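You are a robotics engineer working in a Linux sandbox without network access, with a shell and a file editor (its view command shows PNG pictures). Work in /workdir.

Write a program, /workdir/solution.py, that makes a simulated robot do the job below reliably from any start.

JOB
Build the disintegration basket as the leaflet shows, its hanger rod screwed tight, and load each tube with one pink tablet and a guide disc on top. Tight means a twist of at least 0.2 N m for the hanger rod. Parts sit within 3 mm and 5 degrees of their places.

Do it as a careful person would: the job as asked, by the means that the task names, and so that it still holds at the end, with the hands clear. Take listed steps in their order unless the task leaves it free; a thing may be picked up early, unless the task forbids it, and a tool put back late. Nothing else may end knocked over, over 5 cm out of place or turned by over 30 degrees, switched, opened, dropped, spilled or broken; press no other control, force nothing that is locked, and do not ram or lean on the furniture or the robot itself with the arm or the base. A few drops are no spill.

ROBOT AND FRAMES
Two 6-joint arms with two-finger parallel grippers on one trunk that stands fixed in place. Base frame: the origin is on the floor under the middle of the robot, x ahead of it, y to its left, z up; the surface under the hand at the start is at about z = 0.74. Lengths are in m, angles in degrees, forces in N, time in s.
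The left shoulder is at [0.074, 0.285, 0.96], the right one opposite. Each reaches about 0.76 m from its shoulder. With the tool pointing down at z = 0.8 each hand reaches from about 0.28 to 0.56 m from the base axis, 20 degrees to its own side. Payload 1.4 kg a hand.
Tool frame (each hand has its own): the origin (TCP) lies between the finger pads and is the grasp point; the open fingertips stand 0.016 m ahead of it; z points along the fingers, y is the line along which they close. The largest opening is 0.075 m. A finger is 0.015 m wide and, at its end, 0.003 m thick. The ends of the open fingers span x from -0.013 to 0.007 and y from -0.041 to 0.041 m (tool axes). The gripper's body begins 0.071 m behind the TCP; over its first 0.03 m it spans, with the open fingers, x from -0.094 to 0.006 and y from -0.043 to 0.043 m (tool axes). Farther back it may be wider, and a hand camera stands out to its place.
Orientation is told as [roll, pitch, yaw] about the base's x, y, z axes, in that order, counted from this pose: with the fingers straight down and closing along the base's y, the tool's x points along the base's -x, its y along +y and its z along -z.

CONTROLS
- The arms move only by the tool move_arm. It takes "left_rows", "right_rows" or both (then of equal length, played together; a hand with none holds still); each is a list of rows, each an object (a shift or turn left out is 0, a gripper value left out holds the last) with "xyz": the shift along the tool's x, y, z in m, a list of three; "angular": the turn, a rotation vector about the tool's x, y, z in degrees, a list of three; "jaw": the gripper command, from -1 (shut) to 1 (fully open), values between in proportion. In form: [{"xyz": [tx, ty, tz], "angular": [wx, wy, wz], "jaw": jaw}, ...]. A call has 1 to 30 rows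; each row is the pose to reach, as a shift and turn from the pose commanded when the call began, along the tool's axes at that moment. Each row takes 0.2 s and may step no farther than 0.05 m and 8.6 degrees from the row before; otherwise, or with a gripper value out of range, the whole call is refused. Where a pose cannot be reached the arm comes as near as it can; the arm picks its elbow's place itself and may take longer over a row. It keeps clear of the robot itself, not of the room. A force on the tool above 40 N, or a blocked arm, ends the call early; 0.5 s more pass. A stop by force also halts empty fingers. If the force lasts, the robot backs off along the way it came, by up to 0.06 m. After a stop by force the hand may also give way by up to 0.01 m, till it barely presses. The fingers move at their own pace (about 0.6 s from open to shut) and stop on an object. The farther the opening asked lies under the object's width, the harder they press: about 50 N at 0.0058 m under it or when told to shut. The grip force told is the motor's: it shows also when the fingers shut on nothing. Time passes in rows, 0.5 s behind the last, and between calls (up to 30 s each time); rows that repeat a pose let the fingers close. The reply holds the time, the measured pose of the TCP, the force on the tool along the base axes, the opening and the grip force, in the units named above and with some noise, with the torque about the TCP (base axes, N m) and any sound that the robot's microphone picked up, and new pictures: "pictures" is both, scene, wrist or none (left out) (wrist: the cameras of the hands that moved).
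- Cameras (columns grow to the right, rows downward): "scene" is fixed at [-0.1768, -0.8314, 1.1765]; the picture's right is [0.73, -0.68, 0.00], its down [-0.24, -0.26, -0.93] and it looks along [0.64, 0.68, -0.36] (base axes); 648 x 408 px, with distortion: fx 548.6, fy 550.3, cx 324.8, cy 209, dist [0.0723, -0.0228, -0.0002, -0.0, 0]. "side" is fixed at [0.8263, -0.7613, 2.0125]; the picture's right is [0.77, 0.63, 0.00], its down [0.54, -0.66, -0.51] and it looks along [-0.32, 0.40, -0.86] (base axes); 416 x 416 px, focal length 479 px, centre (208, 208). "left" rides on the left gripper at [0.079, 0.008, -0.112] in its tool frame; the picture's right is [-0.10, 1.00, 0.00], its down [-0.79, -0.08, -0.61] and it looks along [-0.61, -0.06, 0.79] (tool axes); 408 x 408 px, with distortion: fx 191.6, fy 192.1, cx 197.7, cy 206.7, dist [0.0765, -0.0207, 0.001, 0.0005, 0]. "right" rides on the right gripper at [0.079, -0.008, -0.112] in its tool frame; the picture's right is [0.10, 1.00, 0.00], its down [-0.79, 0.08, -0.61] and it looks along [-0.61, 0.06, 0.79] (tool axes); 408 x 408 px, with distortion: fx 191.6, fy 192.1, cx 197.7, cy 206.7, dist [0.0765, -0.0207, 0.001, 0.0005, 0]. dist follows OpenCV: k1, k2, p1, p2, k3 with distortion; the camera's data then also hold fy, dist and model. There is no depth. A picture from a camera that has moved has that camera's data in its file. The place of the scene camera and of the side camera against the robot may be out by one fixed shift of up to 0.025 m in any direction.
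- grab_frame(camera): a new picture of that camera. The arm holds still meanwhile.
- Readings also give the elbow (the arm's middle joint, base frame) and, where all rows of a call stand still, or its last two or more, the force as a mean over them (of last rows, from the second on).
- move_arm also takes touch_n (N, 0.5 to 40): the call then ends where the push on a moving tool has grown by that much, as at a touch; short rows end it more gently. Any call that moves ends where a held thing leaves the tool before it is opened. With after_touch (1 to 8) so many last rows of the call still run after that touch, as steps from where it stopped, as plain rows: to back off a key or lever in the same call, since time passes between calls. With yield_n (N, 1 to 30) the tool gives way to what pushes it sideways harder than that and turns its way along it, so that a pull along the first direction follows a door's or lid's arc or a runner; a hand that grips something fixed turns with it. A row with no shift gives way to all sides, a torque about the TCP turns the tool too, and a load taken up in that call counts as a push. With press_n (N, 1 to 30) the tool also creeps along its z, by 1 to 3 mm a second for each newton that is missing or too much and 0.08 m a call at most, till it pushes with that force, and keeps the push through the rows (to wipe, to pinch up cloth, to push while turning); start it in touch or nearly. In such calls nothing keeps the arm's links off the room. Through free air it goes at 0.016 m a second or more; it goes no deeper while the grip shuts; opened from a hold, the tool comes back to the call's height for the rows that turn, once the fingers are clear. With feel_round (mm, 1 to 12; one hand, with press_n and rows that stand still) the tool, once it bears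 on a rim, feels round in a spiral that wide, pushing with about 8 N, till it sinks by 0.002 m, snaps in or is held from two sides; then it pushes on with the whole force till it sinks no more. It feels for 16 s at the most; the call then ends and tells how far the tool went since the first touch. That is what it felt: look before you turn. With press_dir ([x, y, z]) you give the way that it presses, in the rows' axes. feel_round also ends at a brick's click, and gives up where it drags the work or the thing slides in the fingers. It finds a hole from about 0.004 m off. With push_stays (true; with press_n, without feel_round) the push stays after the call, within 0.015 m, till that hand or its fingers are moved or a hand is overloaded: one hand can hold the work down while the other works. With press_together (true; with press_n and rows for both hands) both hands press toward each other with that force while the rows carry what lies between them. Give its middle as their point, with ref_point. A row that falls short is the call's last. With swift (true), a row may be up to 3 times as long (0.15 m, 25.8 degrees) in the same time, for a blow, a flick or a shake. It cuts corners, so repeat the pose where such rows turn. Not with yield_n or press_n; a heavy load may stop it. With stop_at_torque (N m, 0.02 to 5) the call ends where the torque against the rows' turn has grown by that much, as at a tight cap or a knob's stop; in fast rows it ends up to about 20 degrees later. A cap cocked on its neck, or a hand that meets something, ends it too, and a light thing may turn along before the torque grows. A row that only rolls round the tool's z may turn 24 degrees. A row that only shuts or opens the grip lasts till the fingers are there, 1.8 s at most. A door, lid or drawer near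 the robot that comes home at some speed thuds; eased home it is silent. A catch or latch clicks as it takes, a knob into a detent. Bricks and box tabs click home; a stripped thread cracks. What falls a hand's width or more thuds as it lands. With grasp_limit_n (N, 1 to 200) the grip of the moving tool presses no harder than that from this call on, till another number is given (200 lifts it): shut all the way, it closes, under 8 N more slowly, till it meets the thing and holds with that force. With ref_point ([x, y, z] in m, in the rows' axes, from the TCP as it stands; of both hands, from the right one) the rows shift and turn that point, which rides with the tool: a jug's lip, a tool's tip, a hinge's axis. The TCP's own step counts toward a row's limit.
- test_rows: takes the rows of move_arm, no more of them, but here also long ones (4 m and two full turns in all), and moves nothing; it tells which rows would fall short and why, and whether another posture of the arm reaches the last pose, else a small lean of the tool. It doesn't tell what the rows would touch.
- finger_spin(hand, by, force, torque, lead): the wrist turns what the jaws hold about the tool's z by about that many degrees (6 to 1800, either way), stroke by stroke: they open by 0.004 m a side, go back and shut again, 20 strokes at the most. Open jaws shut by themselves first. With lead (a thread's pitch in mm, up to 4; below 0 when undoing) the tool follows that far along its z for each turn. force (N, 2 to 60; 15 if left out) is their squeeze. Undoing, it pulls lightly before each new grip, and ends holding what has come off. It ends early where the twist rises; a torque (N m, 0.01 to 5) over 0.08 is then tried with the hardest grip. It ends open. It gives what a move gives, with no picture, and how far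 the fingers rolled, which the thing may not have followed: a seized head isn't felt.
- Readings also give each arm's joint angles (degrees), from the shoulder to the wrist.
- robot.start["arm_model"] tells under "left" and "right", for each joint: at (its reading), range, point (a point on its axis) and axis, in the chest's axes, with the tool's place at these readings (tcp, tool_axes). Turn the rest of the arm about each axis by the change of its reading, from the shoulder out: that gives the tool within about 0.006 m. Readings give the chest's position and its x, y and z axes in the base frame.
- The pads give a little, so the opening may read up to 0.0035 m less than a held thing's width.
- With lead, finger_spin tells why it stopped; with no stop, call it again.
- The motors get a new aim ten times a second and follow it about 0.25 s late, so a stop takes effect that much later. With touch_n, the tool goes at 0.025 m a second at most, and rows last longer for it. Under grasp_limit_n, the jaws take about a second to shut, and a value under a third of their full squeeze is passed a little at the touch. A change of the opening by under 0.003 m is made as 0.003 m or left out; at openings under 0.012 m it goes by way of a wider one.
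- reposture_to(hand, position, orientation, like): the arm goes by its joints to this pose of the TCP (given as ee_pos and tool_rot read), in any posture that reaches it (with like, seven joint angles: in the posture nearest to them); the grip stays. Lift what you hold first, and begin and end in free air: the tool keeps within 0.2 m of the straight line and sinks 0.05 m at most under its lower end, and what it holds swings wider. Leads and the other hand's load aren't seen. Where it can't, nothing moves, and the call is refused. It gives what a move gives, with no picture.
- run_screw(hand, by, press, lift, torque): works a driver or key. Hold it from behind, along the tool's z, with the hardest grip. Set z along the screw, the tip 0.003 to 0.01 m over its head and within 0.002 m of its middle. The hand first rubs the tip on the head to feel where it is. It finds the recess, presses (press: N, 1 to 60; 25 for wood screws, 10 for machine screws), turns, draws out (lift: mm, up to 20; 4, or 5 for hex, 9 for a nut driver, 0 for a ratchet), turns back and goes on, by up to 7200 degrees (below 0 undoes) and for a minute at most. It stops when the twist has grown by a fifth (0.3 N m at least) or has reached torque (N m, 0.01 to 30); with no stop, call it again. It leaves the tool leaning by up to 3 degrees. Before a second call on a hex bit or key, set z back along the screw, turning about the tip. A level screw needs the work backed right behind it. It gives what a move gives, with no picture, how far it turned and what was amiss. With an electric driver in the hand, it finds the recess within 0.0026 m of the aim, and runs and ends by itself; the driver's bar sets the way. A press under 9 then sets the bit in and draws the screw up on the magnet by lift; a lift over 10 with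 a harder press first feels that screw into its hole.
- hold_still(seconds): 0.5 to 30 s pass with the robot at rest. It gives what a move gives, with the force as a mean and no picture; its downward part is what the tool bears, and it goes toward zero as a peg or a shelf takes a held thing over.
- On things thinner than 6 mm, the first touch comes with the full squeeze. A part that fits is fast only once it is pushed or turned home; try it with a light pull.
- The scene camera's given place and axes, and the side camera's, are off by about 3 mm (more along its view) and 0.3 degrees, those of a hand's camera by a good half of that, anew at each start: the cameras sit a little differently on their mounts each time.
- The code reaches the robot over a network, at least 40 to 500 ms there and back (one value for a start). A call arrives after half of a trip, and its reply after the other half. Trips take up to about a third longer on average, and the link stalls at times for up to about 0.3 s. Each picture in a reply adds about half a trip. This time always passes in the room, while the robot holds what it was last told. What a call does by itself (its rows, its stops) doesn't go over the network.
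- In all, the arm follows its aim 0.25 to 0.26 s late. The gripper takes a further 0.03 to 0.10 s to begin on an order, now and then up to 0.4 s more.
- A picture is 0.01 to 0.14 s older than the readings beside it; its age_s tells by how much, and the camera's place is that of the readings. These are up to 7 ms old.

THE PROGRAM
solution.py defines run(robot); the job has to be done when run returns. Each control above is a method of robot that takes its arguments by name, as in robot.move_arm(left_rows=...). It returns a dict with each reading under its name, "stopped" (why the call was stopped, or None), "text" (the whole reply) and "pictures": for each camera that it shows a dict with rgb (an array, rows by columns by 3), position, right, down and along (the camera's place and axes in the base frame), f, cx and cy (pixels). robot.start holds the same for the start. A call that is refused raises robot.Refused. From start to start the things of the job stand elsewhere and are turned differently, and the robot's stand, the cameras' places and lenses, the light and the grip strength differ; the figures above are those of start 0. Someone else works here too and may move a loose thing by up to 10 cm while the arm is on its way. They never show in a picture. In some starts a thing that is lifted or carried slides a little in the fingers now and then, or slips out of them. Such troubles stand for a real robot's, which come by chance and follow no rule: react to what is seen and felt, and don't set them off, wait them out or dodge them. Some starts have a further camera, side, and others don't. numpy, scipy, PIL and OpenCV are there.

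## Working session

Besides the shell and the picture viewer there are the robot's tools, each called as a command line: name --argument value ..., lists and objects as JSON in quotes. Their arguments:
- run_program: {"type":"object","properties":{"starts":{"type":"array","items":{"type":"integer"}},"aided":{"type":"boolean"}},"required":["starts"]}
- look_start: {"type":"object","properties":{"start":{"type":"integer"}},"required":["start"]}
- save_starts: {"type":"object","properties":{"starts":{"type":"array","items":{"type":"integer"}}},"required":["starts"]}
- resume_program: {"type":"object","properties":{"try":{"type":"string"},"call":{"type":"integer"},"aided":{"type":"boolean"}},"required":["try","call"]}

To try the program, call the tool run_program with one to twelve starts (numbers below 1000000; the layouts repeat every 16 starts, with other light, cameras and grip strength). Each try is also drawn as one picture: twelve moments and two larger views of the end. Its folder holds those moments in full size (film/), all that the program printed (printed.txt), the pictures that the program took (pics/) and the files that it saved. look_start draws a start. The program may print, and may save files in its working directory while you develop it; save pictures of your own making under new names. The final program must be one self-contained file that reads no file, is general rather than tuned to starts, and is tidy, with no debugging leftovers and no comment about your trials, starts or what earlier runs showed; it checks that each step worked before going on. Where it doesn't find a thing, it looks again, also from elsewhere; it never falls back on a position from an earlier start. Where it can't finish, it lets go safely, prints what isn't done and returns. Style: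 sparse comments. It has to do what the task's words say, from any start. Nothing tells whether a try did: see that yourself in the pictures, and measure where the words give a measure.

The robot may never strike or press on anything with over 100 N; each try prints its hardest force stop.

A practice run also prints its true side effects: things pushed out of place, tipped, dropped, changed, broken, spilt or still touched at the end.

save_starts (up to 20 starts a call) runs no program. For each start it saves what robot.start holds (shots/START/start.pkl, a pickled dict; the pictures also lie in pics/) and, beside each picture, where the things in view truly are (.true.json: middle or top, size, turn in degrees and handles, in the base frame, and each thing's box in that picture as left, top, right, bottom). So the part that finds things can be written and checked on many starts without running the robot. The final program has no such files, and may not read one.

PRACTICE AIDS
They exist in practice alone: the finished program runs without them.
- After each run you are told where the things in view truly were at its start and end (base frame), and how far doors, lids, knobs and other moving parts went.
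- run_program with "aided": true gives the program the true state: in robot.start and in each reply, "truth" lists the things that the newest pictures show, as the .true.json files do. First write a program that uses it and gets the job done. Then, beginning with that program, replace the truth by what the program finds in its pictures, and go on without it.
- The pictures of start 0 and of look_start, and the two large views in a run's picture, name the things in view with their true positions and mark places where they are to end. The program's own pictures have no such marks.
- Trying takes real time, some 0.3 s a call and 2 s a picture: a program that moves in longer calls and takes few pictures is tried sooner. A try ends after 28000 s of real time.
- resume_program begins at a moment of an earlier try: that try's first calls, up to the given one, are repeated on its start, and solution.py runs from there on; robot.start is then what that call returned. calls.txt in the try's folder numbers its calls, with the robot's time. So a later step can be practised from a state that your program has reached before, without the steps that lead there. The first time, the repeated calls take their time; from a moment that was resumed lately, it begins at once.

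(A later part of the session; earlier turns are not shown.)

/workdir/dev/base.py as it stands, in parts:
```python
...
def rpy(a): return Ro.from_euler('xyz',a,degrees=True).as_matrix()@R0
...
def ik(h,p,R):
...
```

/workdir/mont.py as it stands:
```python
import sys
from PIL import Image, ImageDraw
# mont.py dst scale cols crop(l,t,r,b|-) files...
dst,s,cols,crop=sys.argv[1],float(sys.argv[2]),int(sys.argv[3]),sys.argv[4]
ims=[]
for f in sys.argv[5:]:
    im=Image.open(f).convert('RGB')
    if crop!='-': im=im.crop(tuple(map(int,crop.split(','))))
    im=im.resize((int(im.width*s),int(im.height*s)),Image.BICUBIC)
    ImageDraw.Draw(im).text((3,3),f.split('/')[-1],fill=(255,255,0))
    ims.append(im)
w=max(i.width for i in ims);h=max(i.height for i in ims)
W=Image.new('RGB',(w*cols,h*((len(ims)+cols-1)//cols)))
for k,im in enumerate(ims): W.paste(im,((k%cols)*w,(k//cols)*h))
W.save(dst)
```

run_program --starts '[0]'

```text
start 0: the program ran to its end; ended at 187 s after 160 calls; force stops 0; side effects: none; picture: runs/003_start0/film.png
truly, at the start (base frame, m): basket tube middle [0.68, 0.086, 0.779], turned 146.0 degrees; pink test tablet middle [0.734, -0.351, 0.743], turned -115.0 degrees; guide disc middle [0.542, -0.288, 0.759], turned -98.0 degrees; basket tube middle [0.439, -0.025, 0.779], turned 42.0 degrees; pink test tablet middle [0.368, -0.539, 0.743], turned -32.0 degrees; guide disc middle [0.536, -0.334, 0.759], turned -98.0 degrees; basket tube middle [0.34, -0.152, 0.779], turned 23.0 degrees; pink test tablet middle [0.504, -0.211, 0.743], turned -119.0 degrees; guide disc middle [0.529, -0.379, 0.759], turned -98.0 degrees; basket tube middle [0.628, 0.224, 0.779], turned -88.0 degrees; pink test tablet middle [0.573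, -0.21, 0.743], turned 88.0 degrees; guide disc middle [0.523, -0.425, 0.759], turned -98.0 degrees; basket tube middle [0.448, 0.175, 0.753], turned -107.0 degrees; pink test tablet middle [0.404, -0.155, 0.743], turned 12.0 degrees; guide disc middle [0.517, -0.47, 0.759], turned -98.0 degrees; basket tube middle [0.554, 0.061, 0.787], turned 120.0 degrees
truly, at the end (base frame, m): basket tube middle [0.68, 0.086, 0.779], turned 146.0 degrees; pink test tablet middle [0.734, -0.351, 0.743], turned -115.0 degrees; guide disc middle [0.542, -0.288, 0.759], turned -98.0 degrees; basket tube middle [0.439, -0.025, 0.779], turned 42.0 degrees; pink test tablet middle [0.368, -0.539, 0.743], turned -32.0 degrees; guide disc middle [0.536, -0.334, 0.759], turned -98.0 degrees; basket tube middle [0.34, -0.152, 0.779], turned 23.0 degrees; pink test tablet middle [0.504, -0.211, 0.743], turned -119.0 degrees; guide disc middle [0.529, -0.379, 0.759], turned -98.0 degrees; basket tube middle [0.628, 0.224, 0.779], turned -88.0 degrees; pink test tablet middle [0.573, -0.21, 0.743], turned 88.0 degrees; guide disc middle [0.523, -0.425, 0.759], turned -98.0 degrees; basket tube middle [0.448, 0.175, 0.753], turned -107.0 degrees; pink test tablet middle [0.404, -0.155, 0.743], turned 12.0 degrees; guide disc middle [0.517, -0.47, 0.759], turned -98.0 degrees; basket tube middle [0.554, 0.061, 0.787], turned 120.0 degrees
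9 -0.1146  0.85  ] err [ 0.1298  0.4387 -0.1006] rot [ 0.28  0.1  -0.26] F [-1.0, 0.1, -0.2] w 0.075 J [20.7, 53.5, 0.0, 56.1, 50.4, 90.0, 1.5] 
j5 right t 173.1 cmd [ 0.5499 -0.1148  0.85  ] err [ 0.5653  0.3195 -0.5001] rot [ 0.13 -0.06 -0.1 ] F [2.4, 0.8, 0.2] w 0.075 J [20.7, 53.6, 0.0, 56.2, 50.1, 90.2, 1.0] 
j5 right t 174.1 cmd [ 0.55  -0.115  0.85 ] err [ 0.5  0.5 -0.5] rot [ 0.21 -0.03 -0.33] F [1.8, 1.0, 0.8] w 0.075 J [20.7, 53.6, 0.0, 56.2, 50.1, 90.2, 1.0] 
j5 right t 175.2 cmd [ 0.5501 -0.1154  0.85  ] err [ 0.2672  0.1603 -1.5006] rot [ 0.07  0.03 -0.2 ] F [2.8, 0.6, 0.0] w 0.075 J [20.7, 53.6, 0.0, 56.4, 50.0, 90.2, 0.4] 
j5 right t 176.2 cmd [ 0.5503 -0.1157  0.85  ] err [-0.5686  1.0194 -0.4023] rot [-0.07  0.08 -0.08] F [-9.1, -3.8, -1.6] w 0.075 J [20.8, 53.6, 0.0, 56.1, 50.4, 90.3, -0.2] 
j5 right t 177.3 cmd [ 0.5504 -0.1161  0.85  ] err [-0.0072 -0.0225  0.0948] rot [ 0.18  0.17 -0.21] F [-2.1, -0.3, 0.2] w 0.075 J [20.6, 53.5, 0.0, 56.2, 50.4, 90.1, -0.6] 
j5 right t 178.4 cmd [ 0.5504 -0.116   0.85  ] err [0.6347 0.3702 0.9958] rot [ 0.21 -0.03 -0.07] F [-3.3, -1.1, -0.5] w 0.075 J [20.7, 53.5, 0.0, 56.0, 50.4, 90.1, -0.6] 
j5 right t 179.4 cmd [ 0.5503 -0.1159  0.85  ] err [1.1763 0.3628 1.0967] rot [ 0.19 -0.14  0.07] F [1.6, 0.0, 0.1] w 0.075 J [20.7, 53.5, 0.0, 55.9, 50.3, 90.1, -0.6] 
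j5 right t 180.5 cmd [ 0.5503 -0.1158  0.85  ] err [1.0177 0.7553 0.7975] rot [ 0.15 -0.16  0.21] F [1.7, 0.5, 0.7] w 0.075 J [20.7, 53.6, 0.0, 55.9, 50.3, 90.1, -0.6] 
j5 right t 181.5 cmd [ 0.5502 -0.1156  0.85  ] err [1.1588 0.6477 0.7981] rot [ 0.1  -0.18  0.05] F [1.5, 0.4, 0.1] w 0.075 J [20.7, 53.6, 0.0, 55.9, 50.3, 90.2, -0.2] 
j5 right t 182.6 cmd [ 0.5502 -0.1155  0.85  ] err [1.1997 0.54   0.6987] rot [ 0.05 -0.2   0.19] F [1.1, 0.3, 1.6] w 0.075 J [20.7, 53.6, 0.0, 55.9, 50.3, 90.2, -0.2] 
j5 right t 183.6 cmd [ 0.5501 -0.1154  0.85  ] err [-0.3328  0.9603 -1.6006] rot [-0.05  0.09  0.16] F [-2.3, -1.8, -0.1] w 0.075 J [20.8, 53.6, 0.0, 56.4, 50.1, 90.2, 0.1] 
j5 right t 184.7 cmd [ 0.5501 -0.1152  0.85  ] err [ 0.134   0.0803 -1.2001] rot [-0.1  -0.04  0.3 ] F [2.1, 0.5, 0.2] w 0.075 J [20.7, 53.6, 0.0, 56.4, 50.1, 90.2, 0.1] 
j5 right t 185.7 cmd [ 0.55  -0.115  0.85 ] err [0.6 0.4 1.8] rot [ 0.03 -0.09  0.3 ] F [8.6, 4.6, 1.2] w 0.075 J [20.7, 53.5, 0.0, 55.8, 50.6, 90.2, 0.4] 
back right t 186.8 cmd [ 0.55  -0.115  0.85 ] err [0.4 0.4 1.4] rot [-0.  -0.   0.3] F [0.4, -0.2, 1.3] w 0.075 J [20.7, 53.6, 0.0, 55.8, 50.6, 90.2, 0.4]
```

```bash
cd /workdir; cat > t.py <<'EOF'
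import sys; sys.path.insert(0,'dev')
from base import *
L=pickle.load(open('runs/003_start0/log.pkl','rb'))
np.set_printoptions(precision=2,suppress=True,linewidth=200)
CAM={'right':(np.array([.0793,-.0082,-.1116]),Ro.from_euler('ZYX',[84.41,-.03,-37.72],degrees=True).as_matrix())}
def rd(r):
    if 'right' in r['pictures']:
        p=r['pictures']['right'];R=Ro.from_matrix(np.array([p['right'],p['down'],p['along']]).T).as_matrix()@CAM['right'][1].T
        return p['position']-R@CAM['right'][0],R
    return np.array(r['right_ee_pos']),rpy(r['right_tool_rot'])
q0=None
for l in L[1:]:
    r=l['rep'];qc=np.degrees(ik('right',*l['cmd']['right']));q=np.degrees(ik('right',*rd(r)))
    if l['tag']=='j0' and q0 is None: q0=prev
    prev=qc
    if l['tag'] in ('j0','j1','j3','j5') or l['tag'][0]!='j':print(l['tag'],(qc-q0) if q0 is not None else '',q-qc,((rd(r)[0]-l['cmd']['right'][0])*1000).round(1),r['right_wrist_force'])
EOF
python3 t.py
```

```text
p0  [-0.07 -0.01 -0.94  0.63  0.02  0.16] [ 1.  -0.2  4.5] [-12.1, -4.2, -4.8]
p1  [-0.09 -0.38 -0.15  0.18 -0.09  0.08] [ 0.6 -0.3  3.9] [0.8, 1.1, 1.2]
p2  [-0.15 -0.51  0.07 -0.14  0.03  0.07] [ 1.7 -0.8  4. ] [-1.4, 0.4, 0.2]
p3  [ 0.16 -0.24 -0.24  0.17 -0.    0.15] [0.5 1.9 3.2] [10.3, 4.1, 0.3]
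p4  [ 0.02 -0.26 -0.15 -0.02 -0.04 -0.02] [1.4 0.8 3.1] [10.6, 3.4, -1.2]
p5  [-0.1   0.63 -0.48  0.39 -0.07 -0.21] [ 0.3 -0.8 -3.5] [3.1, 1.0, -0.8]
p6  [-0.03 -0.43  0.09 -0.41 -0.04 -0.  ] [1.7 0.5 4.5] [0.1, -0.2, 0.2]
p7  [-0.06 -0.35  0.43 -0.34 -0.25 -0.01] [-0.4 -0.   1. ] [-1.8, -0.4, 0.6]
p8  [ 0.07 -0.46  0.31 -0.13  0.08  0.17] [-0.4  0.4  2.3] [-3.1, 0.3, 1.2]
p9  [-0.15 -0.81  1.21 -0.92 -0.19  0.2 ] [ 0.3 -0.7  1.5] [-12.6, -4.8, -0.7]
p10  [ 0.14 -0.31  0.29 -0.01 -0.26 -0.16] [-1.1  1.6  1.4] [-3.0, -1.3, -0.3]
p11  [ 0.03  0.15  0.39 -0.33 -0.14 -0.23] [-1.2  0.3 -2.9] [-4.3, -0.9, 0.0]
p12  [-0.18  0.51 -0.07  0.16  0.24  0.11] [-0.1 -2.3 -4. ] [-9.1, -3.1, -2.2]
rod  [ 0.03 -0.85  0.83 -0.34  0.24 -0.13] [-1.4 -0.5  3.3] [-4.8, 0.0, -0.6]
rod  [ 0.2  -0.29 -0.19  0.78  0.25  0.2 ] [-1.9  1.5  2.6] [-4.3, -0.1, -1.0]
rod  [ 0.11  0.53 -0.27  0.45  0.15 -0.09] [-0.7  0.6 -4.5] [3.5, 0.3, -1.2]
rod  [ 0.03 -0.61  0.4  -0.18 -0.29  0.04] [-0.6  1.2  3. ] [-3.4, 0.3, 0.1]
rack  [ 0.14 -0.36  0.33 -0.05  0.38  0.21] [-0.8  0.3  1.4] [-2.1, 0.9, 0.4]
rack  [ 0.14  0.47  0.07 -0.19  0.34  0.2 ] [ 0.   0.3 -4. ] [0.3, 0.3, -0.7]
s  [ 0.06 -0.33  0.    0.13 -0.21 -0.03] [-0.6  1.   2.7] [-4.5, -1.9, -1.4]
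s  [ 0.07 -0.31  0.01  0.55 -0.22  0.05] [-2.1  0.6  2.3] [-3.5, -1.0, 0.0]
j0 [ 0.5 -0.   0.  -0.  -0.   0. ] [-0.11 -0.07 -0.25  0.48 -0.02  0.1 ] [-0.4 -1.1  1.5] [-4.1, -2.1, 0.1]
j0 [ 1.  0.  0.  0. -0. -0.] [-0.05 -0.09 -0.1   0.26  0.    0.15] [-0.3 -0.5  1.1] [-4.7, -2.4, -1.3]
j0 [ 1.5  0.   0.   0.  -0.  -0. ] [-0.04 -0.08 -0.2   0.32  0.    0.18] [-0.2 -0.4  1.5] [2.0, 0.3, 0.8]
j0 [ 1.35  0.    0.    0.    0.   -0.  ] [ 0.04 -0.17 -0.03  0.26  0.01  0.15] [-0.7  0.2  1.4] [4.3, 1.2, 0.7]
j0 [1.2 0.  0.  0.  0.  0. ] [ 0.06 -0.11 -0.01  0.25 -0.01  0.09] [-1.   0.3  0.8] [0.7, 1.2, 0.8]
j0 [ 1.05 -0.    0.   -0.    0.    0.  ] [ 0.2  -0.1   0.29  0.01 -0.   -0.01] [-1.9  1.2 -0.7] [-5.3, -2.5, -0.4]
j0 [ 0.9 -0.   0.  -0.   0.   0. ] [ 0.19 -0.03  0.13  0.1  -0.02 -0.04] [-1.5  1.3 -0.4] [-2.0, -0.6, -0.5]
j0 [ 0.75  0.    0.    0.   -0.   -0.  ] [ 0.17 -0.07  0.11  0.19  0.03  0.04] [-1.6  1.  -0.1] [-3.3, 0.4, -0.3]
j0 [ 0.5 -0.   0.  -0.  -0.   0. ] [ 0.22 -0.12  0.18  0.16 -0.02  0.02] [-2.   1.5  0. ] [-2.6, 0.3, -0.4]
j0 [ 0.25  0.    0.    0.   -0.   -0.  ] [ 0.15 -0.11 -0.25  0.36  0.01 -0.  ] [-0.6  1.2  1.9] [1.0, 0.9, 0.1]
j0 [ 0.  0.  0.  0. -0.  0.] [ 0.17 -0.07  0.09  0.07  0.02  0.08] [-1.1  1.3  0.1] [2.2, 0.6, 0.4]
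j0 [-0.5 -0.   0.  -0.  -0.  -0. ] [ 0.13 -0.11  0.18  0.04  0.01 -0.  ] [-1.1  0.8  0. ] [-1.3, -0.5, 0.0]
j0 [-1. -0.  0. -0.  0. -0.] [ 0.12 -0.04  0.05  0.1   0.   -0.01] [-0.9  0.8  0. ] [-1.3, 0.2, -0.8]
j0 [-1.5 -0.   0.  -0.   0.  -0. ] [ 0.19 -0.1   0.15  0.04  0.   -0.04] [-1.2  1.4  0.1] [-0.4, 0.3, -0.4]
j0 [-1.35  0.    0.    0.   -0.   -0.  ] [ 0.01 -0.08  0.18  0.03 -0.02 -0.04] [-0.8 -0.1 -0.2] [-9.4, -2.6, -0.6]
j0 [-1.2 -0.   0.  -0.   0.  -0. ] [ 0.15 -0.07  0.1   0.06 -0.   -0.04] [-1.   1.1  0.1] [-4.6, -1.6, 0.5]
j0 [-1.05 -0.    0.   -0.   -0.   -0.  ] [-0.03 -0.09  0.17  0.02  0.03  0.03] [-0.6 -0.5 -0. ] [-0.7, -0.4, -0.3]
j0 [-0.9  0.   0.   0.   0.   0. ] [-0.12 -0.08  0.11  0.06  0.04  0.08] [-0.2 -1.3  0.1] [-0.4, 0.0, 0.5]
j0 [-0.75  0.    0.    0.   -0.   -0.  ] [-0.15 -0.05  0.06  0.08 -0.01 -0.08] [-0.1 -1.5  0.1] [-0.5, 0.6, -0.3]
j0 [-0.5 -0.   0.  -0.  -0.  -0. ] [-0.16 -0.13  0.21  0.01  0.   -0.05] [-0.2 -1.6  0.1] [-1.8, -0.5, 0.4]
j0 [-0.25 -0.    0.   -0.   -0.   -0.  ] [-0.09 -0.08  0.17  0.02 -0.01 -0.05] [-0.4 -1.  -0.2] [2.1, 0.1, 0.0]
j0 [ 0.  0.  0.  0. -0.  0.] [-0.12 -0.04  0.04  0.08  0.   -0.01] [-0.  -1.2  0.1] [-2.3, -1.5, -0.4]
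back [0. 0. 0. 0. 0. 0.] [-0.13  0.08 -0.26  0.28 -0.01 -0.02] [ 0.3 -1.1  0.4] [-1.8, -2.1, 0.2]
j1 [-0.   0.5 -0.   0.  -0.   0. ] [-0.   -0.32 -0.01  0.03  0.14  0.02] [ 0.7 -0.2  2.8] [5.9, 2.5, 1.2]
j1 [ 0.  1.  0.  0. -0.  0.] [-0.1  -0.44  0.27 -0.23 -0.05 -0.02] [ 0.8 -0.5  2.7] [0.6, 0.4, 1.0]
j1 [-0.   1.5 -0.   0.  -0.  -0. ] [-0.05 -0.77  0.85 -0.5   0.07  0.07] [-0.1 -0.7  2.8] [-5.2, -2.6, -0.3]
j1 [0.   1.35 0.   0.   0.   0.  ] [-0.06 -0.42  0.36 -0.21  0.02  0.06] [ 0.2 -0.5  2. ] [-3.3, -1.7, -0.4]
j1 [0.  1.2 0.  0.  0.  0. ] [-0.07 -0.09 -0.18  0.13  0.02  0.06] [ 0.7 -0.5  1.6] [-3.7, -1.3, -0.4]
j1 [ 0.    1.05  0.   -0.    0.    0.  ] [-0.07  0.06  0.04 -0.12  0.    0.04] [ 0.4 -0.5 -0.6] [-0.6, 0.2, 0.9]
j1 [ 0.   0.9  0.  -0.   0.   0. ] [-0.06  0.19  0.05 -0.07  0.    0.05] [-0.1 -0.6 -1.8] [-1.8, 0.0, -0.3]
j1 [-0.    0.75 -0.    0.   -0.   -0.  ] [-0.04  0.24 -0.38  0.13 -0.    0.07] [ 0.8 -0.1 -0.3] [8.2, 1.9, 0.8]
j1 [0.  0.5 0.  0.  0.  0. ] [-0.23  0.52 -0.45  0.47 -0.02  0.02] [-0.2 -2.2 -2.6] [-11.7, -3.7, -2.0]
j1 [ 0.    0.25  0.   -0.   -0.   -0.  ] [ 0.01  0.32  0.17 -0.18  0.12  0.08] [-0.5 -0.5 -3.6] [3.8, 1.7, 0.9]
j1 [ 0.  0. -0.  0.  0.  0.] [ 0.02  0.6  -0.26  0.28  0.12  0.07] [-1.  -0.5 -4.2] [-1.2, -0.7, 0.0]
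j1 [ 0.  -0.5 -0.   0.   0.   0. ] [-0.03  0.48 -0.05 -0.03  0.12  0.07] [-0.3 -0.7 -4. ] [1.8, 0.7, 0.0]
j1 [-0. -1.  0.  0.  0. -0.] [ 0.    0.31  0.38 -0.36  0.12  0.09] [-0.7 -0.5 -4.4] [3.7, 1.3, -1.0]
j1 [-0.  -1.5 -0.   0.  -0.  -0. ] [-0.01  0.2   0.43 -0.34  0.11  0.08] [-0.7 -0.7 -3.7] [3.2, 1.0, 0.3]
j1 [ 0.   -1.35  0.    0.    0.    0.  ] [0.04 0.07 0.09 0.06 0.13 0.12] [-0.8 -0.2 -1.1] [-9.4, -4.0, -1.4]
j1 [-0.  -1.2  0.  -0.  -0.  -0. ] [ 0.02 -0.11  0.05  0.06  0.11  0.1 ] [-0.2 -0.2  0.7] [-0.4, 0.1, 0.0]
j1 [-0.   -1.05  0.   -0.    0.   -0.  ] [ 0.   -0.24  0.31 -0.26  0.11  0.11] [ 0.2 -0.2  0.8] [1.4, 0.4, -0.1]
j1 [ 0.  -0.9 -0.   0.   0.   0. ] [ 0.02 -0.34  0.66 -0.32  0.05  0.08] [-1.1 -0.3 -0.2] [-13.7, -4.4, -1.8]
j1 [-0.   -0.75  0.   -0.    0.   -0.  ] [ 0.02 -0.53  0.27 -0.19  0.11  0.11] [0.5 0.1 3.4] [-0.5, 0.3, 0.3]
j1 [-0.  -0.5  0.   0.   0.  -0. ] [-0.05 -0.57  0.5  -0.17  0.01  0.1 ] [-0.3 -0.6  2.6] [-2.9, -0.6, -0.3]
j1 [ 0.   -0.25 -0.    0.    0.   -0.  ] [-0.09 -0.76  0.77 -0.54 -0.01  0.1 ] [ 0.3 -0.6  3.1] [1.0, 0.1, 0.4]
j1 [ 0.  0.  0.  0. -0.  0.] [-0.08 -0.71  0.65 -0.32 -0.05  0.09] [-0.2 -0.7  3.1] [-3.6, -1.5, 0.3]
back [0. 0. 0. 0. 0. 0.] [-0.1  -0.61  0.47 -0.27 -0.06  0.09] [ 0.3 -0.6  3.1] [-2.7, -1.2, 0.5]
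back [0. 0. 0. 0. 0. 0.] [ 0.01 -0.17  0.02 -0.05  0.04  0.1 ] [0.4 0.2 1.4] [-1.3, -1.4, 0.1]
j3 [-0.   0.  -0.   0.5  0.  -0. ] [-0.01 -0.19 -0.13  0.03 -0.06  0.11] [0.7 0.4 2.3] [-0.2, 0.6, 0.4]
j3 [ 0.  0. -0.  1.  0.  0.] [ 0.12 -0.12  0.51 -0.23  0.04  0.1 ] [-1.5  0.6 -1.3] [-12.2, -6.2, -1.5]
j3 [-0.   0.   0.   1.5 -0.  -0. ] [-0.08 -0.18  0.43 -0.34  0.06  0.13] [ 0.1 -0.8 -0.4] [5.8, 2.9, 0.1]
j3 [-0.   -0.    0.    1.35 -0.   -0.  ] [ 0.06 -0.11 -0.14  0.18  0.13  0.15] [-0.   0.3  1.5] [-2.1, -0.5, -0.3]
j3 [0.  0.  0.  1.2 0.  0. ] [ 0.02 -0.1  -0.16  0.24  0.11  0.14] [-0.1 -0.1  1.5] [1.5, 0.2, 1.0]
j3 [-0.   -0.    0.    1.05 -0.   -0.  ] [ 0.   -0.11 -0.13  0.37  0.11  0.14] [-0.6 -0.4  1.3] [-0.6, -0.9, 0.5]
j3 [-0.   0.  -0.   0.9 -0.  -0. ] [-0.04 -0.09  0.35 -0.24 -0.02  0.12] [-0.4 -0.3 -0.8] [1.5, 0.7, 1.5]
j3 [-0.    0.    0.    0.75 -0.   -0.  ] [-0.04 -0.08  0.35 -0.09 -0.01  0.12] [-1.  -0.6 -1.1] [1.6, 0.4, -0.1]
j3 [0.  0.  0.  0.5 0.  0. ] [ 0.11 -0.12 -0.13  0.21  0.07  0.17] [-0.4  0.8  1.6] [11.6, 4.5, 0.2]
j3 [ 0.   -0.    0.    0.25 -0.   -0.  ] [ 0.02  0.02 -0.45  0.69  0.01  0.14] [-0.9 -0.1  1.6] [-2.7, -0.7, -1.0]
j3 [ 0.  0. -0.  0. -0. -0.] [-0.04 -0.03 -0.07  0.29 -0.09  0.16] [-0.8 -0.3  0.4] [-1.3, -1.3, -0.4]
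j3 [-0.   0.   0.  -0.5 -0.  -0. ] [0.08 0.   0.09 0.14 0.06 0.14] [-1.2  0.3 -0.6] [-4.4, -1.5, -0.1]
j3 [-0.  0. -0. -1. -0. -0.] [ 0.06 -0.    0.12  0.21  0.11  0.16] [-1.5 -0.2 -0.8] [0.1, -0.8, 0.0]
j3 [-0.   0.  -0.  -1.5 -0.  -0. ] [ 0.08 -0.03  0.12  0.44  0.12  0.15] [-2.4 -0.4 -0.7] [-2.2, -0.1, -1.0]
j3 [ 0.    0.    0.   -1.35  0.    0.  ] [ 0.08  0.03 -0.17  0.36  0.13  0.16] [-0.9  0.2  0.4] [-3.1, -0.8, 0.3]
j3 [-0.   0.   0.  -1.2 -0.  -0. ] [ 0.03  0.03 -0.12  0.11  0.09  0.15] [-0.   0.1  0.3] [0.6, 0.0, 0.5]
j3 [-0.    0.    0.   -1.05  0.   -0.  ] [ 0.04  0.05 -0.13 -0.04  0.09  0.15] [0.5 0.5 0.3] [0.6, 0.4, -0.5]
j3 [-0.   0.  -0.  -0.9 -0.  -0. ] [-0.01  0.04  0.42 -0.25  0.06  0.11] [-0.9 -0.5 -2.4] [-3.0, -2.0, -0.3]
j3 [-0.    0.    0.   -0.75  0.   -0.  ] [ 0.01  0.04  0.38 -0.38  0.07  0.12] [-0.3 -0.1 -2. ] [-1.3, -0.5, -0.3]
j3 [-0.  -0.   0.  -0.5 -0.  -0. ] [ 0.   -0.03  0.5  -0.48  0.07  0.15] [-0.2 -0.2 -1.9] [-2.4, -1.2, -0.4]
j3 [-0.    0.    0.   -0.25 -0.   -0.  ] [-0.07 -0.07  0.5  -0.6   0.07  0.14] [ 0.5 -0.6 -1.5] [5.7, 2.2, -0.3]
j3 [ 0.  0.  0.  0. -0.  0.] [ 0.04 -0.08  0.54 -0.73  0.08  0.16] [ 0.5  0.5 -1.5] [8.5, 2.6, 1.5]
back [0. 0. 0. 0. 0. 0.] [-0.02  0.05  0.39 -0.53  0.06  0.17] [ 0.4 -0.1 -2. ] [2.2, 0.6, 0.0]
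back [0. 0. 0. 0. 0. 0.] [ 0.03  0.01  0.07 -0.18 -0.25  0.12] [ 0.   1.2 -0.3] [1.4, 0.2, -1.2]
j5 [ 0.   0.   0.   0.  -0.   0.5] [-0.01 -0.08  0.2  -0.11 -0.22 -0.05] [-0.5  0.4 -0.2] [0.1, 0.6, -0.1]
j5 [ 0.  0.  0.  0. -0.  1.] [-0.04 -0.03  0.13 -0.07 -0.25 -0.25] [-0.3  0.  -0.4] [-2.2, -1.0, -1.0]
j5 [ 0.   0.   0.   0.  -0.   1.5] [-0.04 -0.03 -0.12 -0.06 -0.26 -0.21] [0.7 0.5 0.9] [3.2, 1.1, 0.8]
j5 [ 0.    0.    0.    0.   -0.    1.35] [-0.03  0.01 -0.16 -0.02 -0.25 -0.07] [0.7 0.6 0.8] [1.0, 0.4, 1.4]
j5 [-0.   0.   0.   0.  -0.   1.2] [-0.03 -0.02 -0.11 -0.04 -0.25  0.09] [0.5 0.7 0.8] [2.4, -0.1, 1.0]
j5 [ 0.    0.    0.    0.   -0.    1.05] [-0.03 -0.01 -0.11 -0.05 -0.25  0.24] [0.5 0.8 0.7] [1.9, 1.0, 0.2]
j5 [ 0.   0.   0.   0.  -0.   0.9] [ 0.05 -0.02 -0.11 -0.1  -0.01  0.3 ] [0.7 1.  0.9] [12.5, 3.7, 1.5]
j5 [ 0.    0.    0.    0.   -0.    0.75] [-0.01 -0.11  0.14  0.   -0.16  0.06] [-0.6  0.2  0.2] [-0.4, 0.7, 1.1]
j5 [ 0.   0.   0.   0.  -0.   0.5] [-0.01 -0.1   0.15 -0.01 -0.16  0.31] [-0.7  0.4  0.1] [-1.0, 0.1, -0.2]
j5 [ 0.    0.    0.    0.   -0.    0.25] [-0.   -0.11  0.31 -0.26 -0.03  0.12] [-0.2  0.1 -0.4] [2.4, 0.8, 0.2]
j5 [ 0.  0.  0.  0. -0.  0.] [-0.   -0.1   0.29 -0.25 -0.03  0.37] [-0.2  0.3 -0.4] [1.8, 1.0, 0.8]
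j5 [ 0.   0.   0.   0.  -0.  -0.5] [ 0.01 -0.06  0.41 -0.31  0.01  0.24] [-0.6  0.  -1.3] [2.8, 0.6, 0.0]
j5 [ 0.  0.  0.  0. -0. -1.] [ 0.14 -0.03  0.02  0.14  0.09  0.16] [-1.   0.8  0. ] [-9.1, -3.8, -1.6]
j5 [ 0.   0.   0.   0.  -0.  -1.5] [-0.07 -0.05  0.12  0.04 -0.1   0.24] [-0.6 -0.4 -0.2] [-2.1, -0.3, 0.2]
j5 [ 0.    0.    0.    0.   -0.   -1.35] [-0.03 -0.   -0.17  0.13 -0.09  0.12] [0.2 0.2 0.8] [-3.3, -1.1, -0.5]
j5 [ 0.   0.   0.   0.  -0.  -1.2] [-0.03  0.   -0.18  0.04 -0.08 -0.02] [0.7 0.2 0.9] [1.6, 0.0, 0.1]
j5 [ 0.    0.    0.    0.   -0.   -1.05] [ 0.03  0.02 -0.21  0.05 -0.08 -0.16] [0.6 0.6 0.9] [1.7, 0.5, 0.7]
j5 [ 0.   0.   0.   0.  -0.  -0.9] [ 0.02 -0.05 -0.1  -0.04 -0.03  0.  ] [0.6 0.5 1. ] [1.5, 0.4, 0.1]
j5 [ 0.    0.    0.    0.   -0.   -0.75] [ 0.02 -0.05 -0.1  -0.04 -0.03 -0.15] [0.6 0.4 1. ] [1.1, 0.3, 1.6]
j5 [ 0.   0.   0.   0.  -0.  -0.5] [ 0.14  0.04  0.27 -0.23  0.02 -0.04] [-0.8  0.9 -1.5] [-2.3, -1.8, -0.1]
j5 [ 0.    0.    0.    0.   -0.   -0.25] [ 0.04  0.03  0.21 -0.17  0.   -0.33] [-0.4 -0.  -1.2] [2.1, 0.5, 0.2]
j5 [ 0.  0.  0.  0. -0.  0.] [ 0.05 -0.05 -0.24  0.25 -0.02 -0.21] [0.1 0.4 1.5] [8.6, 4.6, 1.2]
back [0. 0. 0. 0. 0. 0.] [ 0.02  0.12 -0.54  0.42 -0.1  -0.27] [0.4 0.4 1.4] [0.4, -0.2, 1.3]
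```

```bash
cd /workdir/runs/003_start0/pics; python3 ../../../mont.py ../../../v/a.png 2.6 3 100,60,330,250 $(ls *_right.png | sed -n '4,17p' | grep -v -e 012 ) ; ls *_right.png | head -22
```

```text
000_right.png
002_right.png
003_right.png
005_right.png
006_right.png
007_right.png
008_right.png
009_right.png
011_right.png
012_right.png
014_right.png
015_right.png
016_right.png
018_right.png
019_right.png
021_right.png
022_right.png
024_right.png
028_right.png
029_right.png
031_right.png
032_right.png
```

View /workdir/v/a.png

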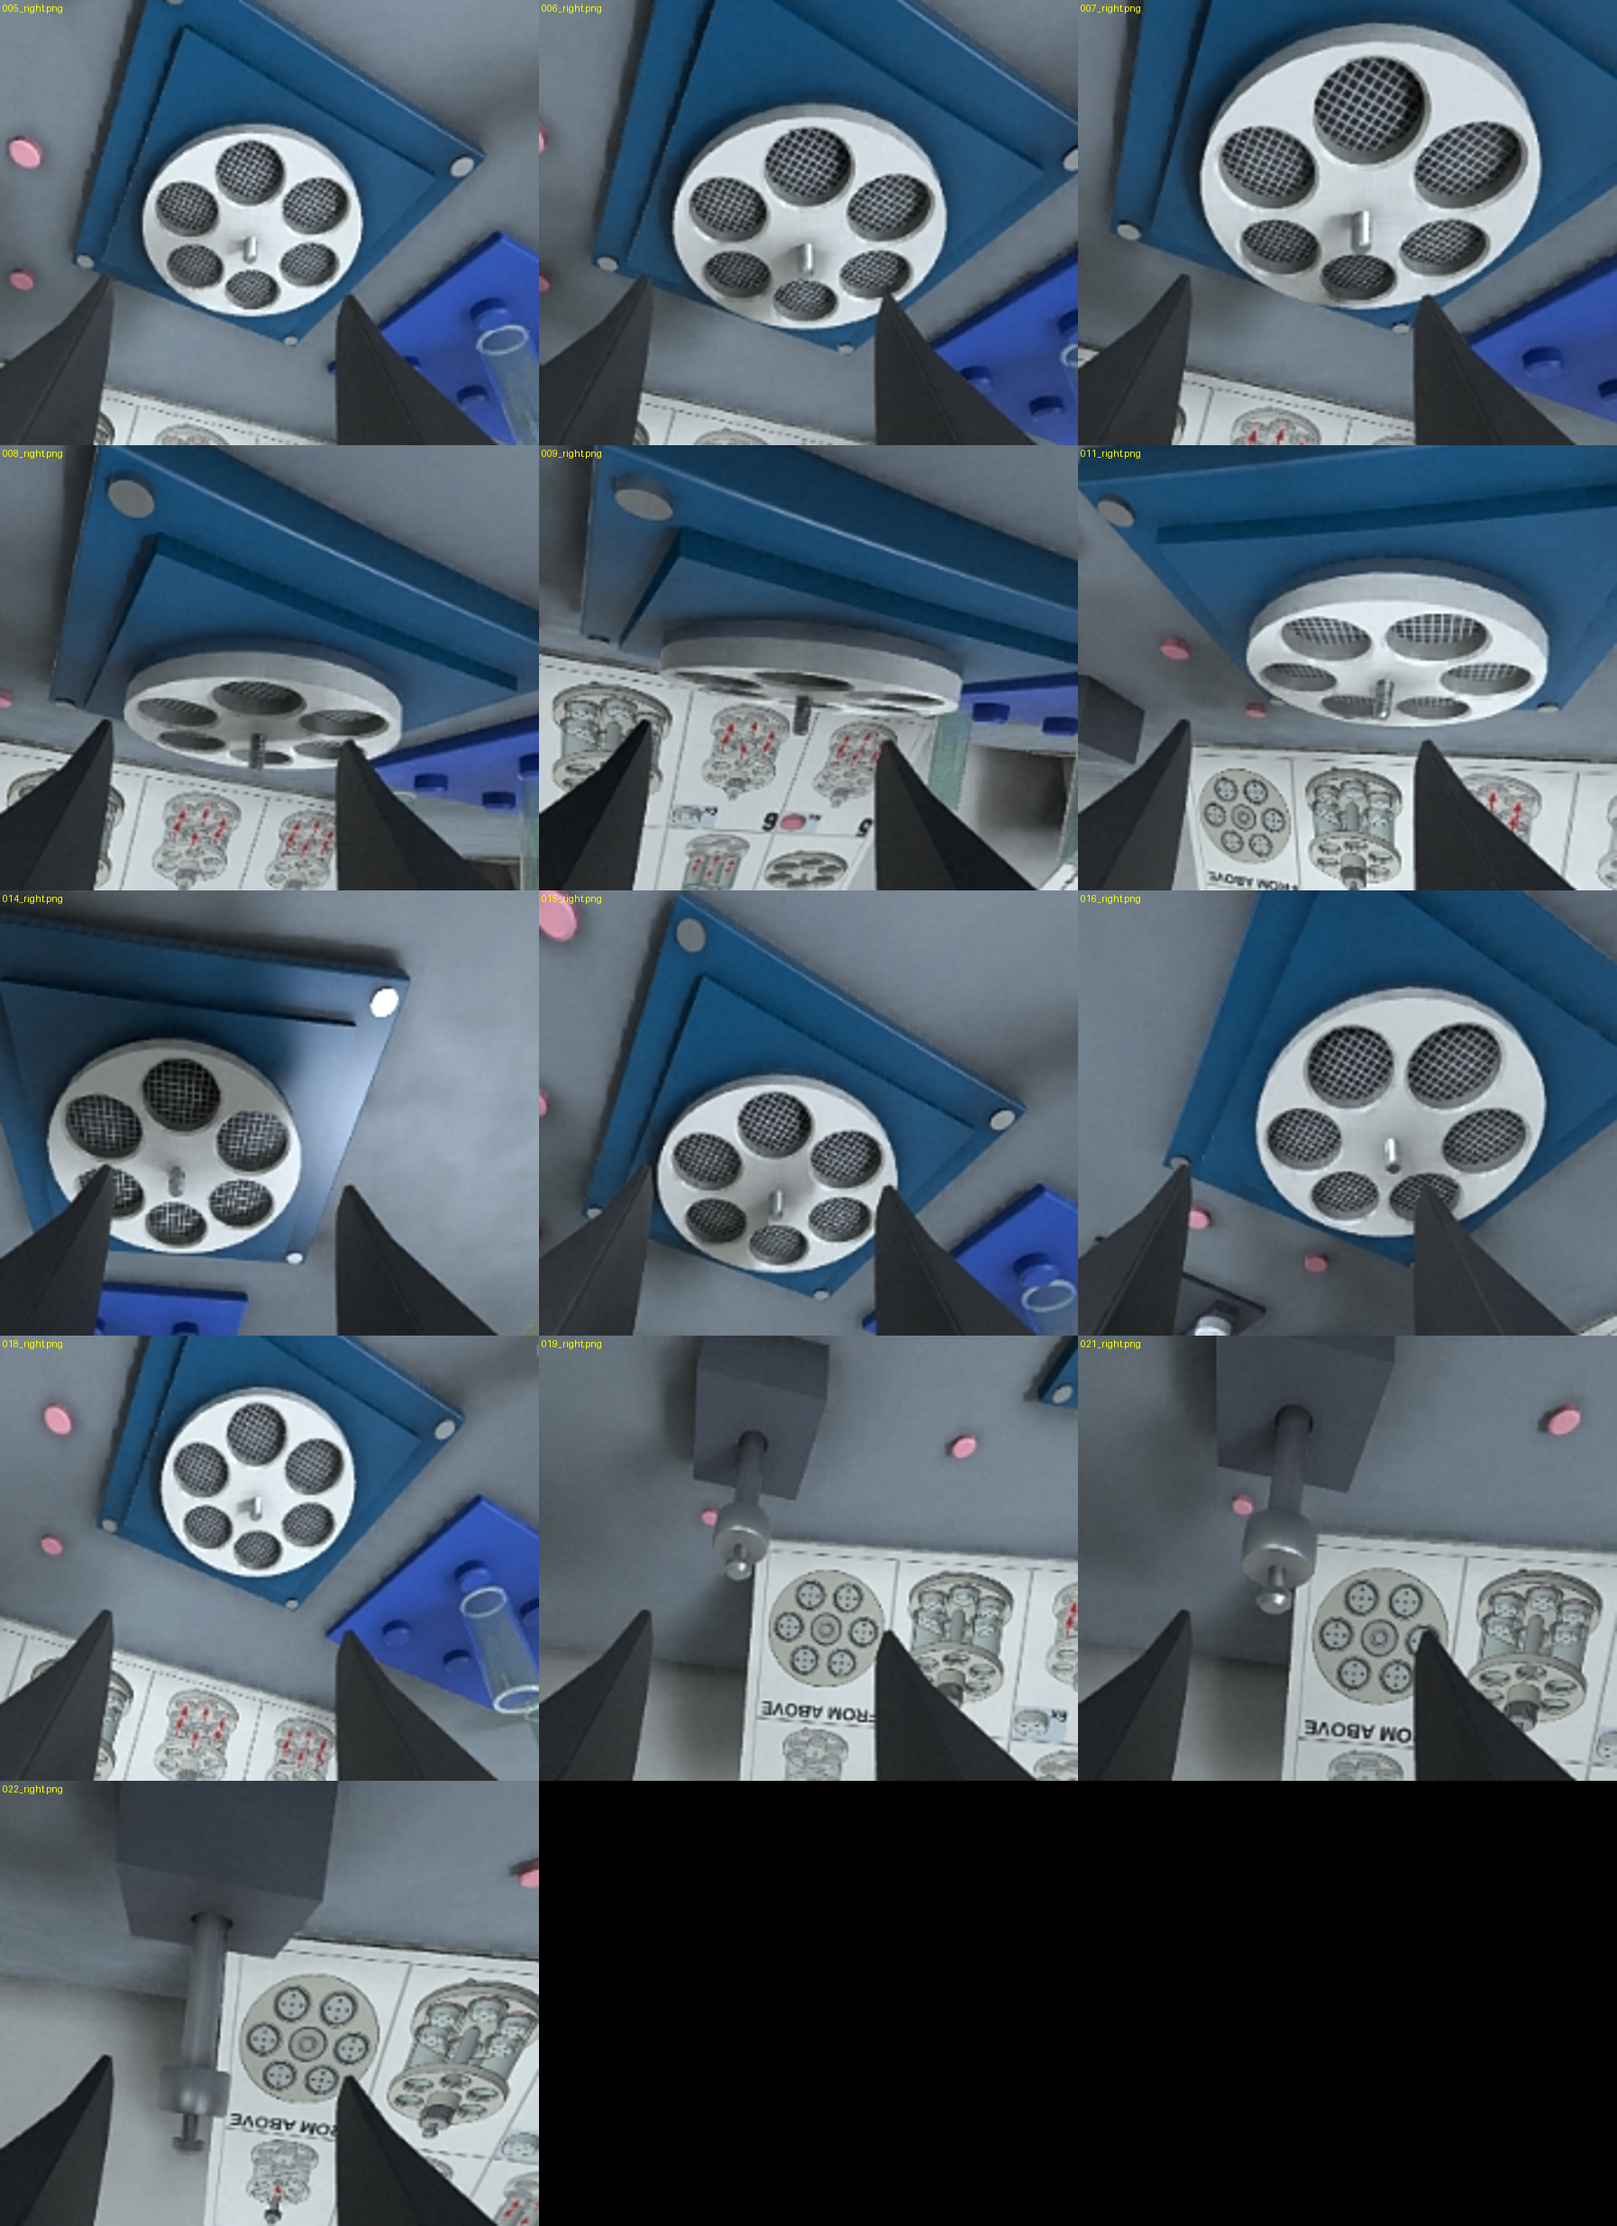

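```bash
cd /workdir; cat > dev/vis.py <<'EOF'
import cv2
from scipy.optimize import least_squares
class View:
    def __init__(s,pic):
        s.rgb=pic['rgb'].astype(np.float32); s.grey=s.rgb.mean(2)
        s.f=np.array([pic['f'],pic.get('fy',pic['f'])]); s.c0=np.array([pic['cx'],pic['cy']])
        s.k=np.array(pic.get('dist',np.zeros(5)),float)
        s.R=Ro.from_matrix(np.array([pic['right'],pic['down'],pic['along']]).T).as_matrix(); s.c=np.array(pic['position'],float)
        s.R0,s.cr=s.R.copy(),s.c.copy()
    def px(s,X,R=None,c=None):
        Y=(np.asarray(X)-(s.c if c is None else c))@(s.R if R is None else R)
        x=Y[...,0]/Y[...,2];y=Y[...,1]/Y[...,2];r=x*x+y*y;k=s.k
        g=1+k[0]*r+k[1]*r*r
        return np.stack([x*g+2*k[2]*x*y+k[3]*(r+2*x*x),y*g+k[2]*(r+2*y*y)+2*k[3]*x*y],-1)*s.f+s.c0
    def ray(s,u):
        K=np.array([[s.f[0],0,s.c0[0]],[0,s.f[1],s.c0[1]],[0,0,1]])
        n=cv2.undistortPoints(np.array(u,float).reshape(-1,1,2),K,s.k)[:,0]
        return np.c_[n,np.ones(len(n))]@s.R.T
    def on(s,u,z):
        d=s.ray(u);return s.c+d*((z-s.c[2])/d[:,2])[:,None]
def samp(img,u): return cv2.remap(img,u[...,0].astype(np.float32),u[...,1].astype(np.float32),cv2.INTER_CUBIC,borderMode=cv2.BORDER_REPLICATE)
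def circ(c,r,n=32,a0=0):
    a=a0+np.arange(n)*2*np.pi/n;e=np.c_[np.cos(a),np.sin(a),0*a]
    return np.array(c)+r*e,np.c_[-e[:,1],e[:,0],0*a],e
def edges(v,img,P,T,O,w,thr=6,sig=None):
    """O: 3D direction to the darker side"""
    u=v.px(P);t=v.px(P+T*1e-4)-u;t/=np.linalg.norm(t,axis=1)[:,None]
    n=np.c_[-t[:,1],t[:,0]];n*=np.sign(((v.px(P+O*1e-4)-u)*n).sum(1))[:,None]
    s=np.arange(-w-1,w+1.01,.5)
    pr=sum(samp(img,u[:,None]+n[:,None]*s[None,:,None]+t[:,None]*k) for k in(-.7,0,.7))/3
    g=pr[:,:-2]-pr[:,2:];s=s[1:-1]
    pk=np.zeros_like(g);pk[:,1:-1]=g[:,1:-1]*((g[:,1:-1]>=g[:,:-2])&(g[:,1:-1]>g[:,2:]))
    i=(pk*np.exp(-.5*(s/(sig or w))**2)).argmax(1).clip(1,len(s)-2);a=np.arange(len(u))
    l,m,r=g[a,i-1],g[a,i],g[a,i+1]
    d=s[i]+.25*(l-r)/np.minimum(l-2*m+r,-1e-6)
    H,W=img.shape
    good=(pk[a,i]>thr)&(u[:,0]>3)&(u[:,0]<W-4)&(u[:,1]>3)&(u[:,1]<H-4)
    return u+n*d[:,None],n,good,m
EOF
cat > t.py <<'EOF'
exec(open('dev/base.py').read());exec(open('dev/vis.py').read())
L=pickle.load(open('runs/003_start0/log.pkl','rb'))
ims=[]
for i in (2,4,5,9,10,12):
    v=View(L[i]['rep']['pictures']['right'])
    g=np.arange(-.09,.09,.0003);X,Y=np.meshgrid(g,g)
    ims.append(samp(v.rgb,v.px(np.stack([X+.53,-Y-.122,X*0+.77],-1))))
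cv2.imwrite('v/a.png',np.vstack([np.hstack(ims[:3]),np.hstack(ims[3:])])[...,::-1])
EOF
python3 t.py
```

```text
[ WARN:0@0.399] global loadsave.cpp:1063 imwrite_ Unsupported depth image for selected encoder is fallbacked to CV_8U.
```

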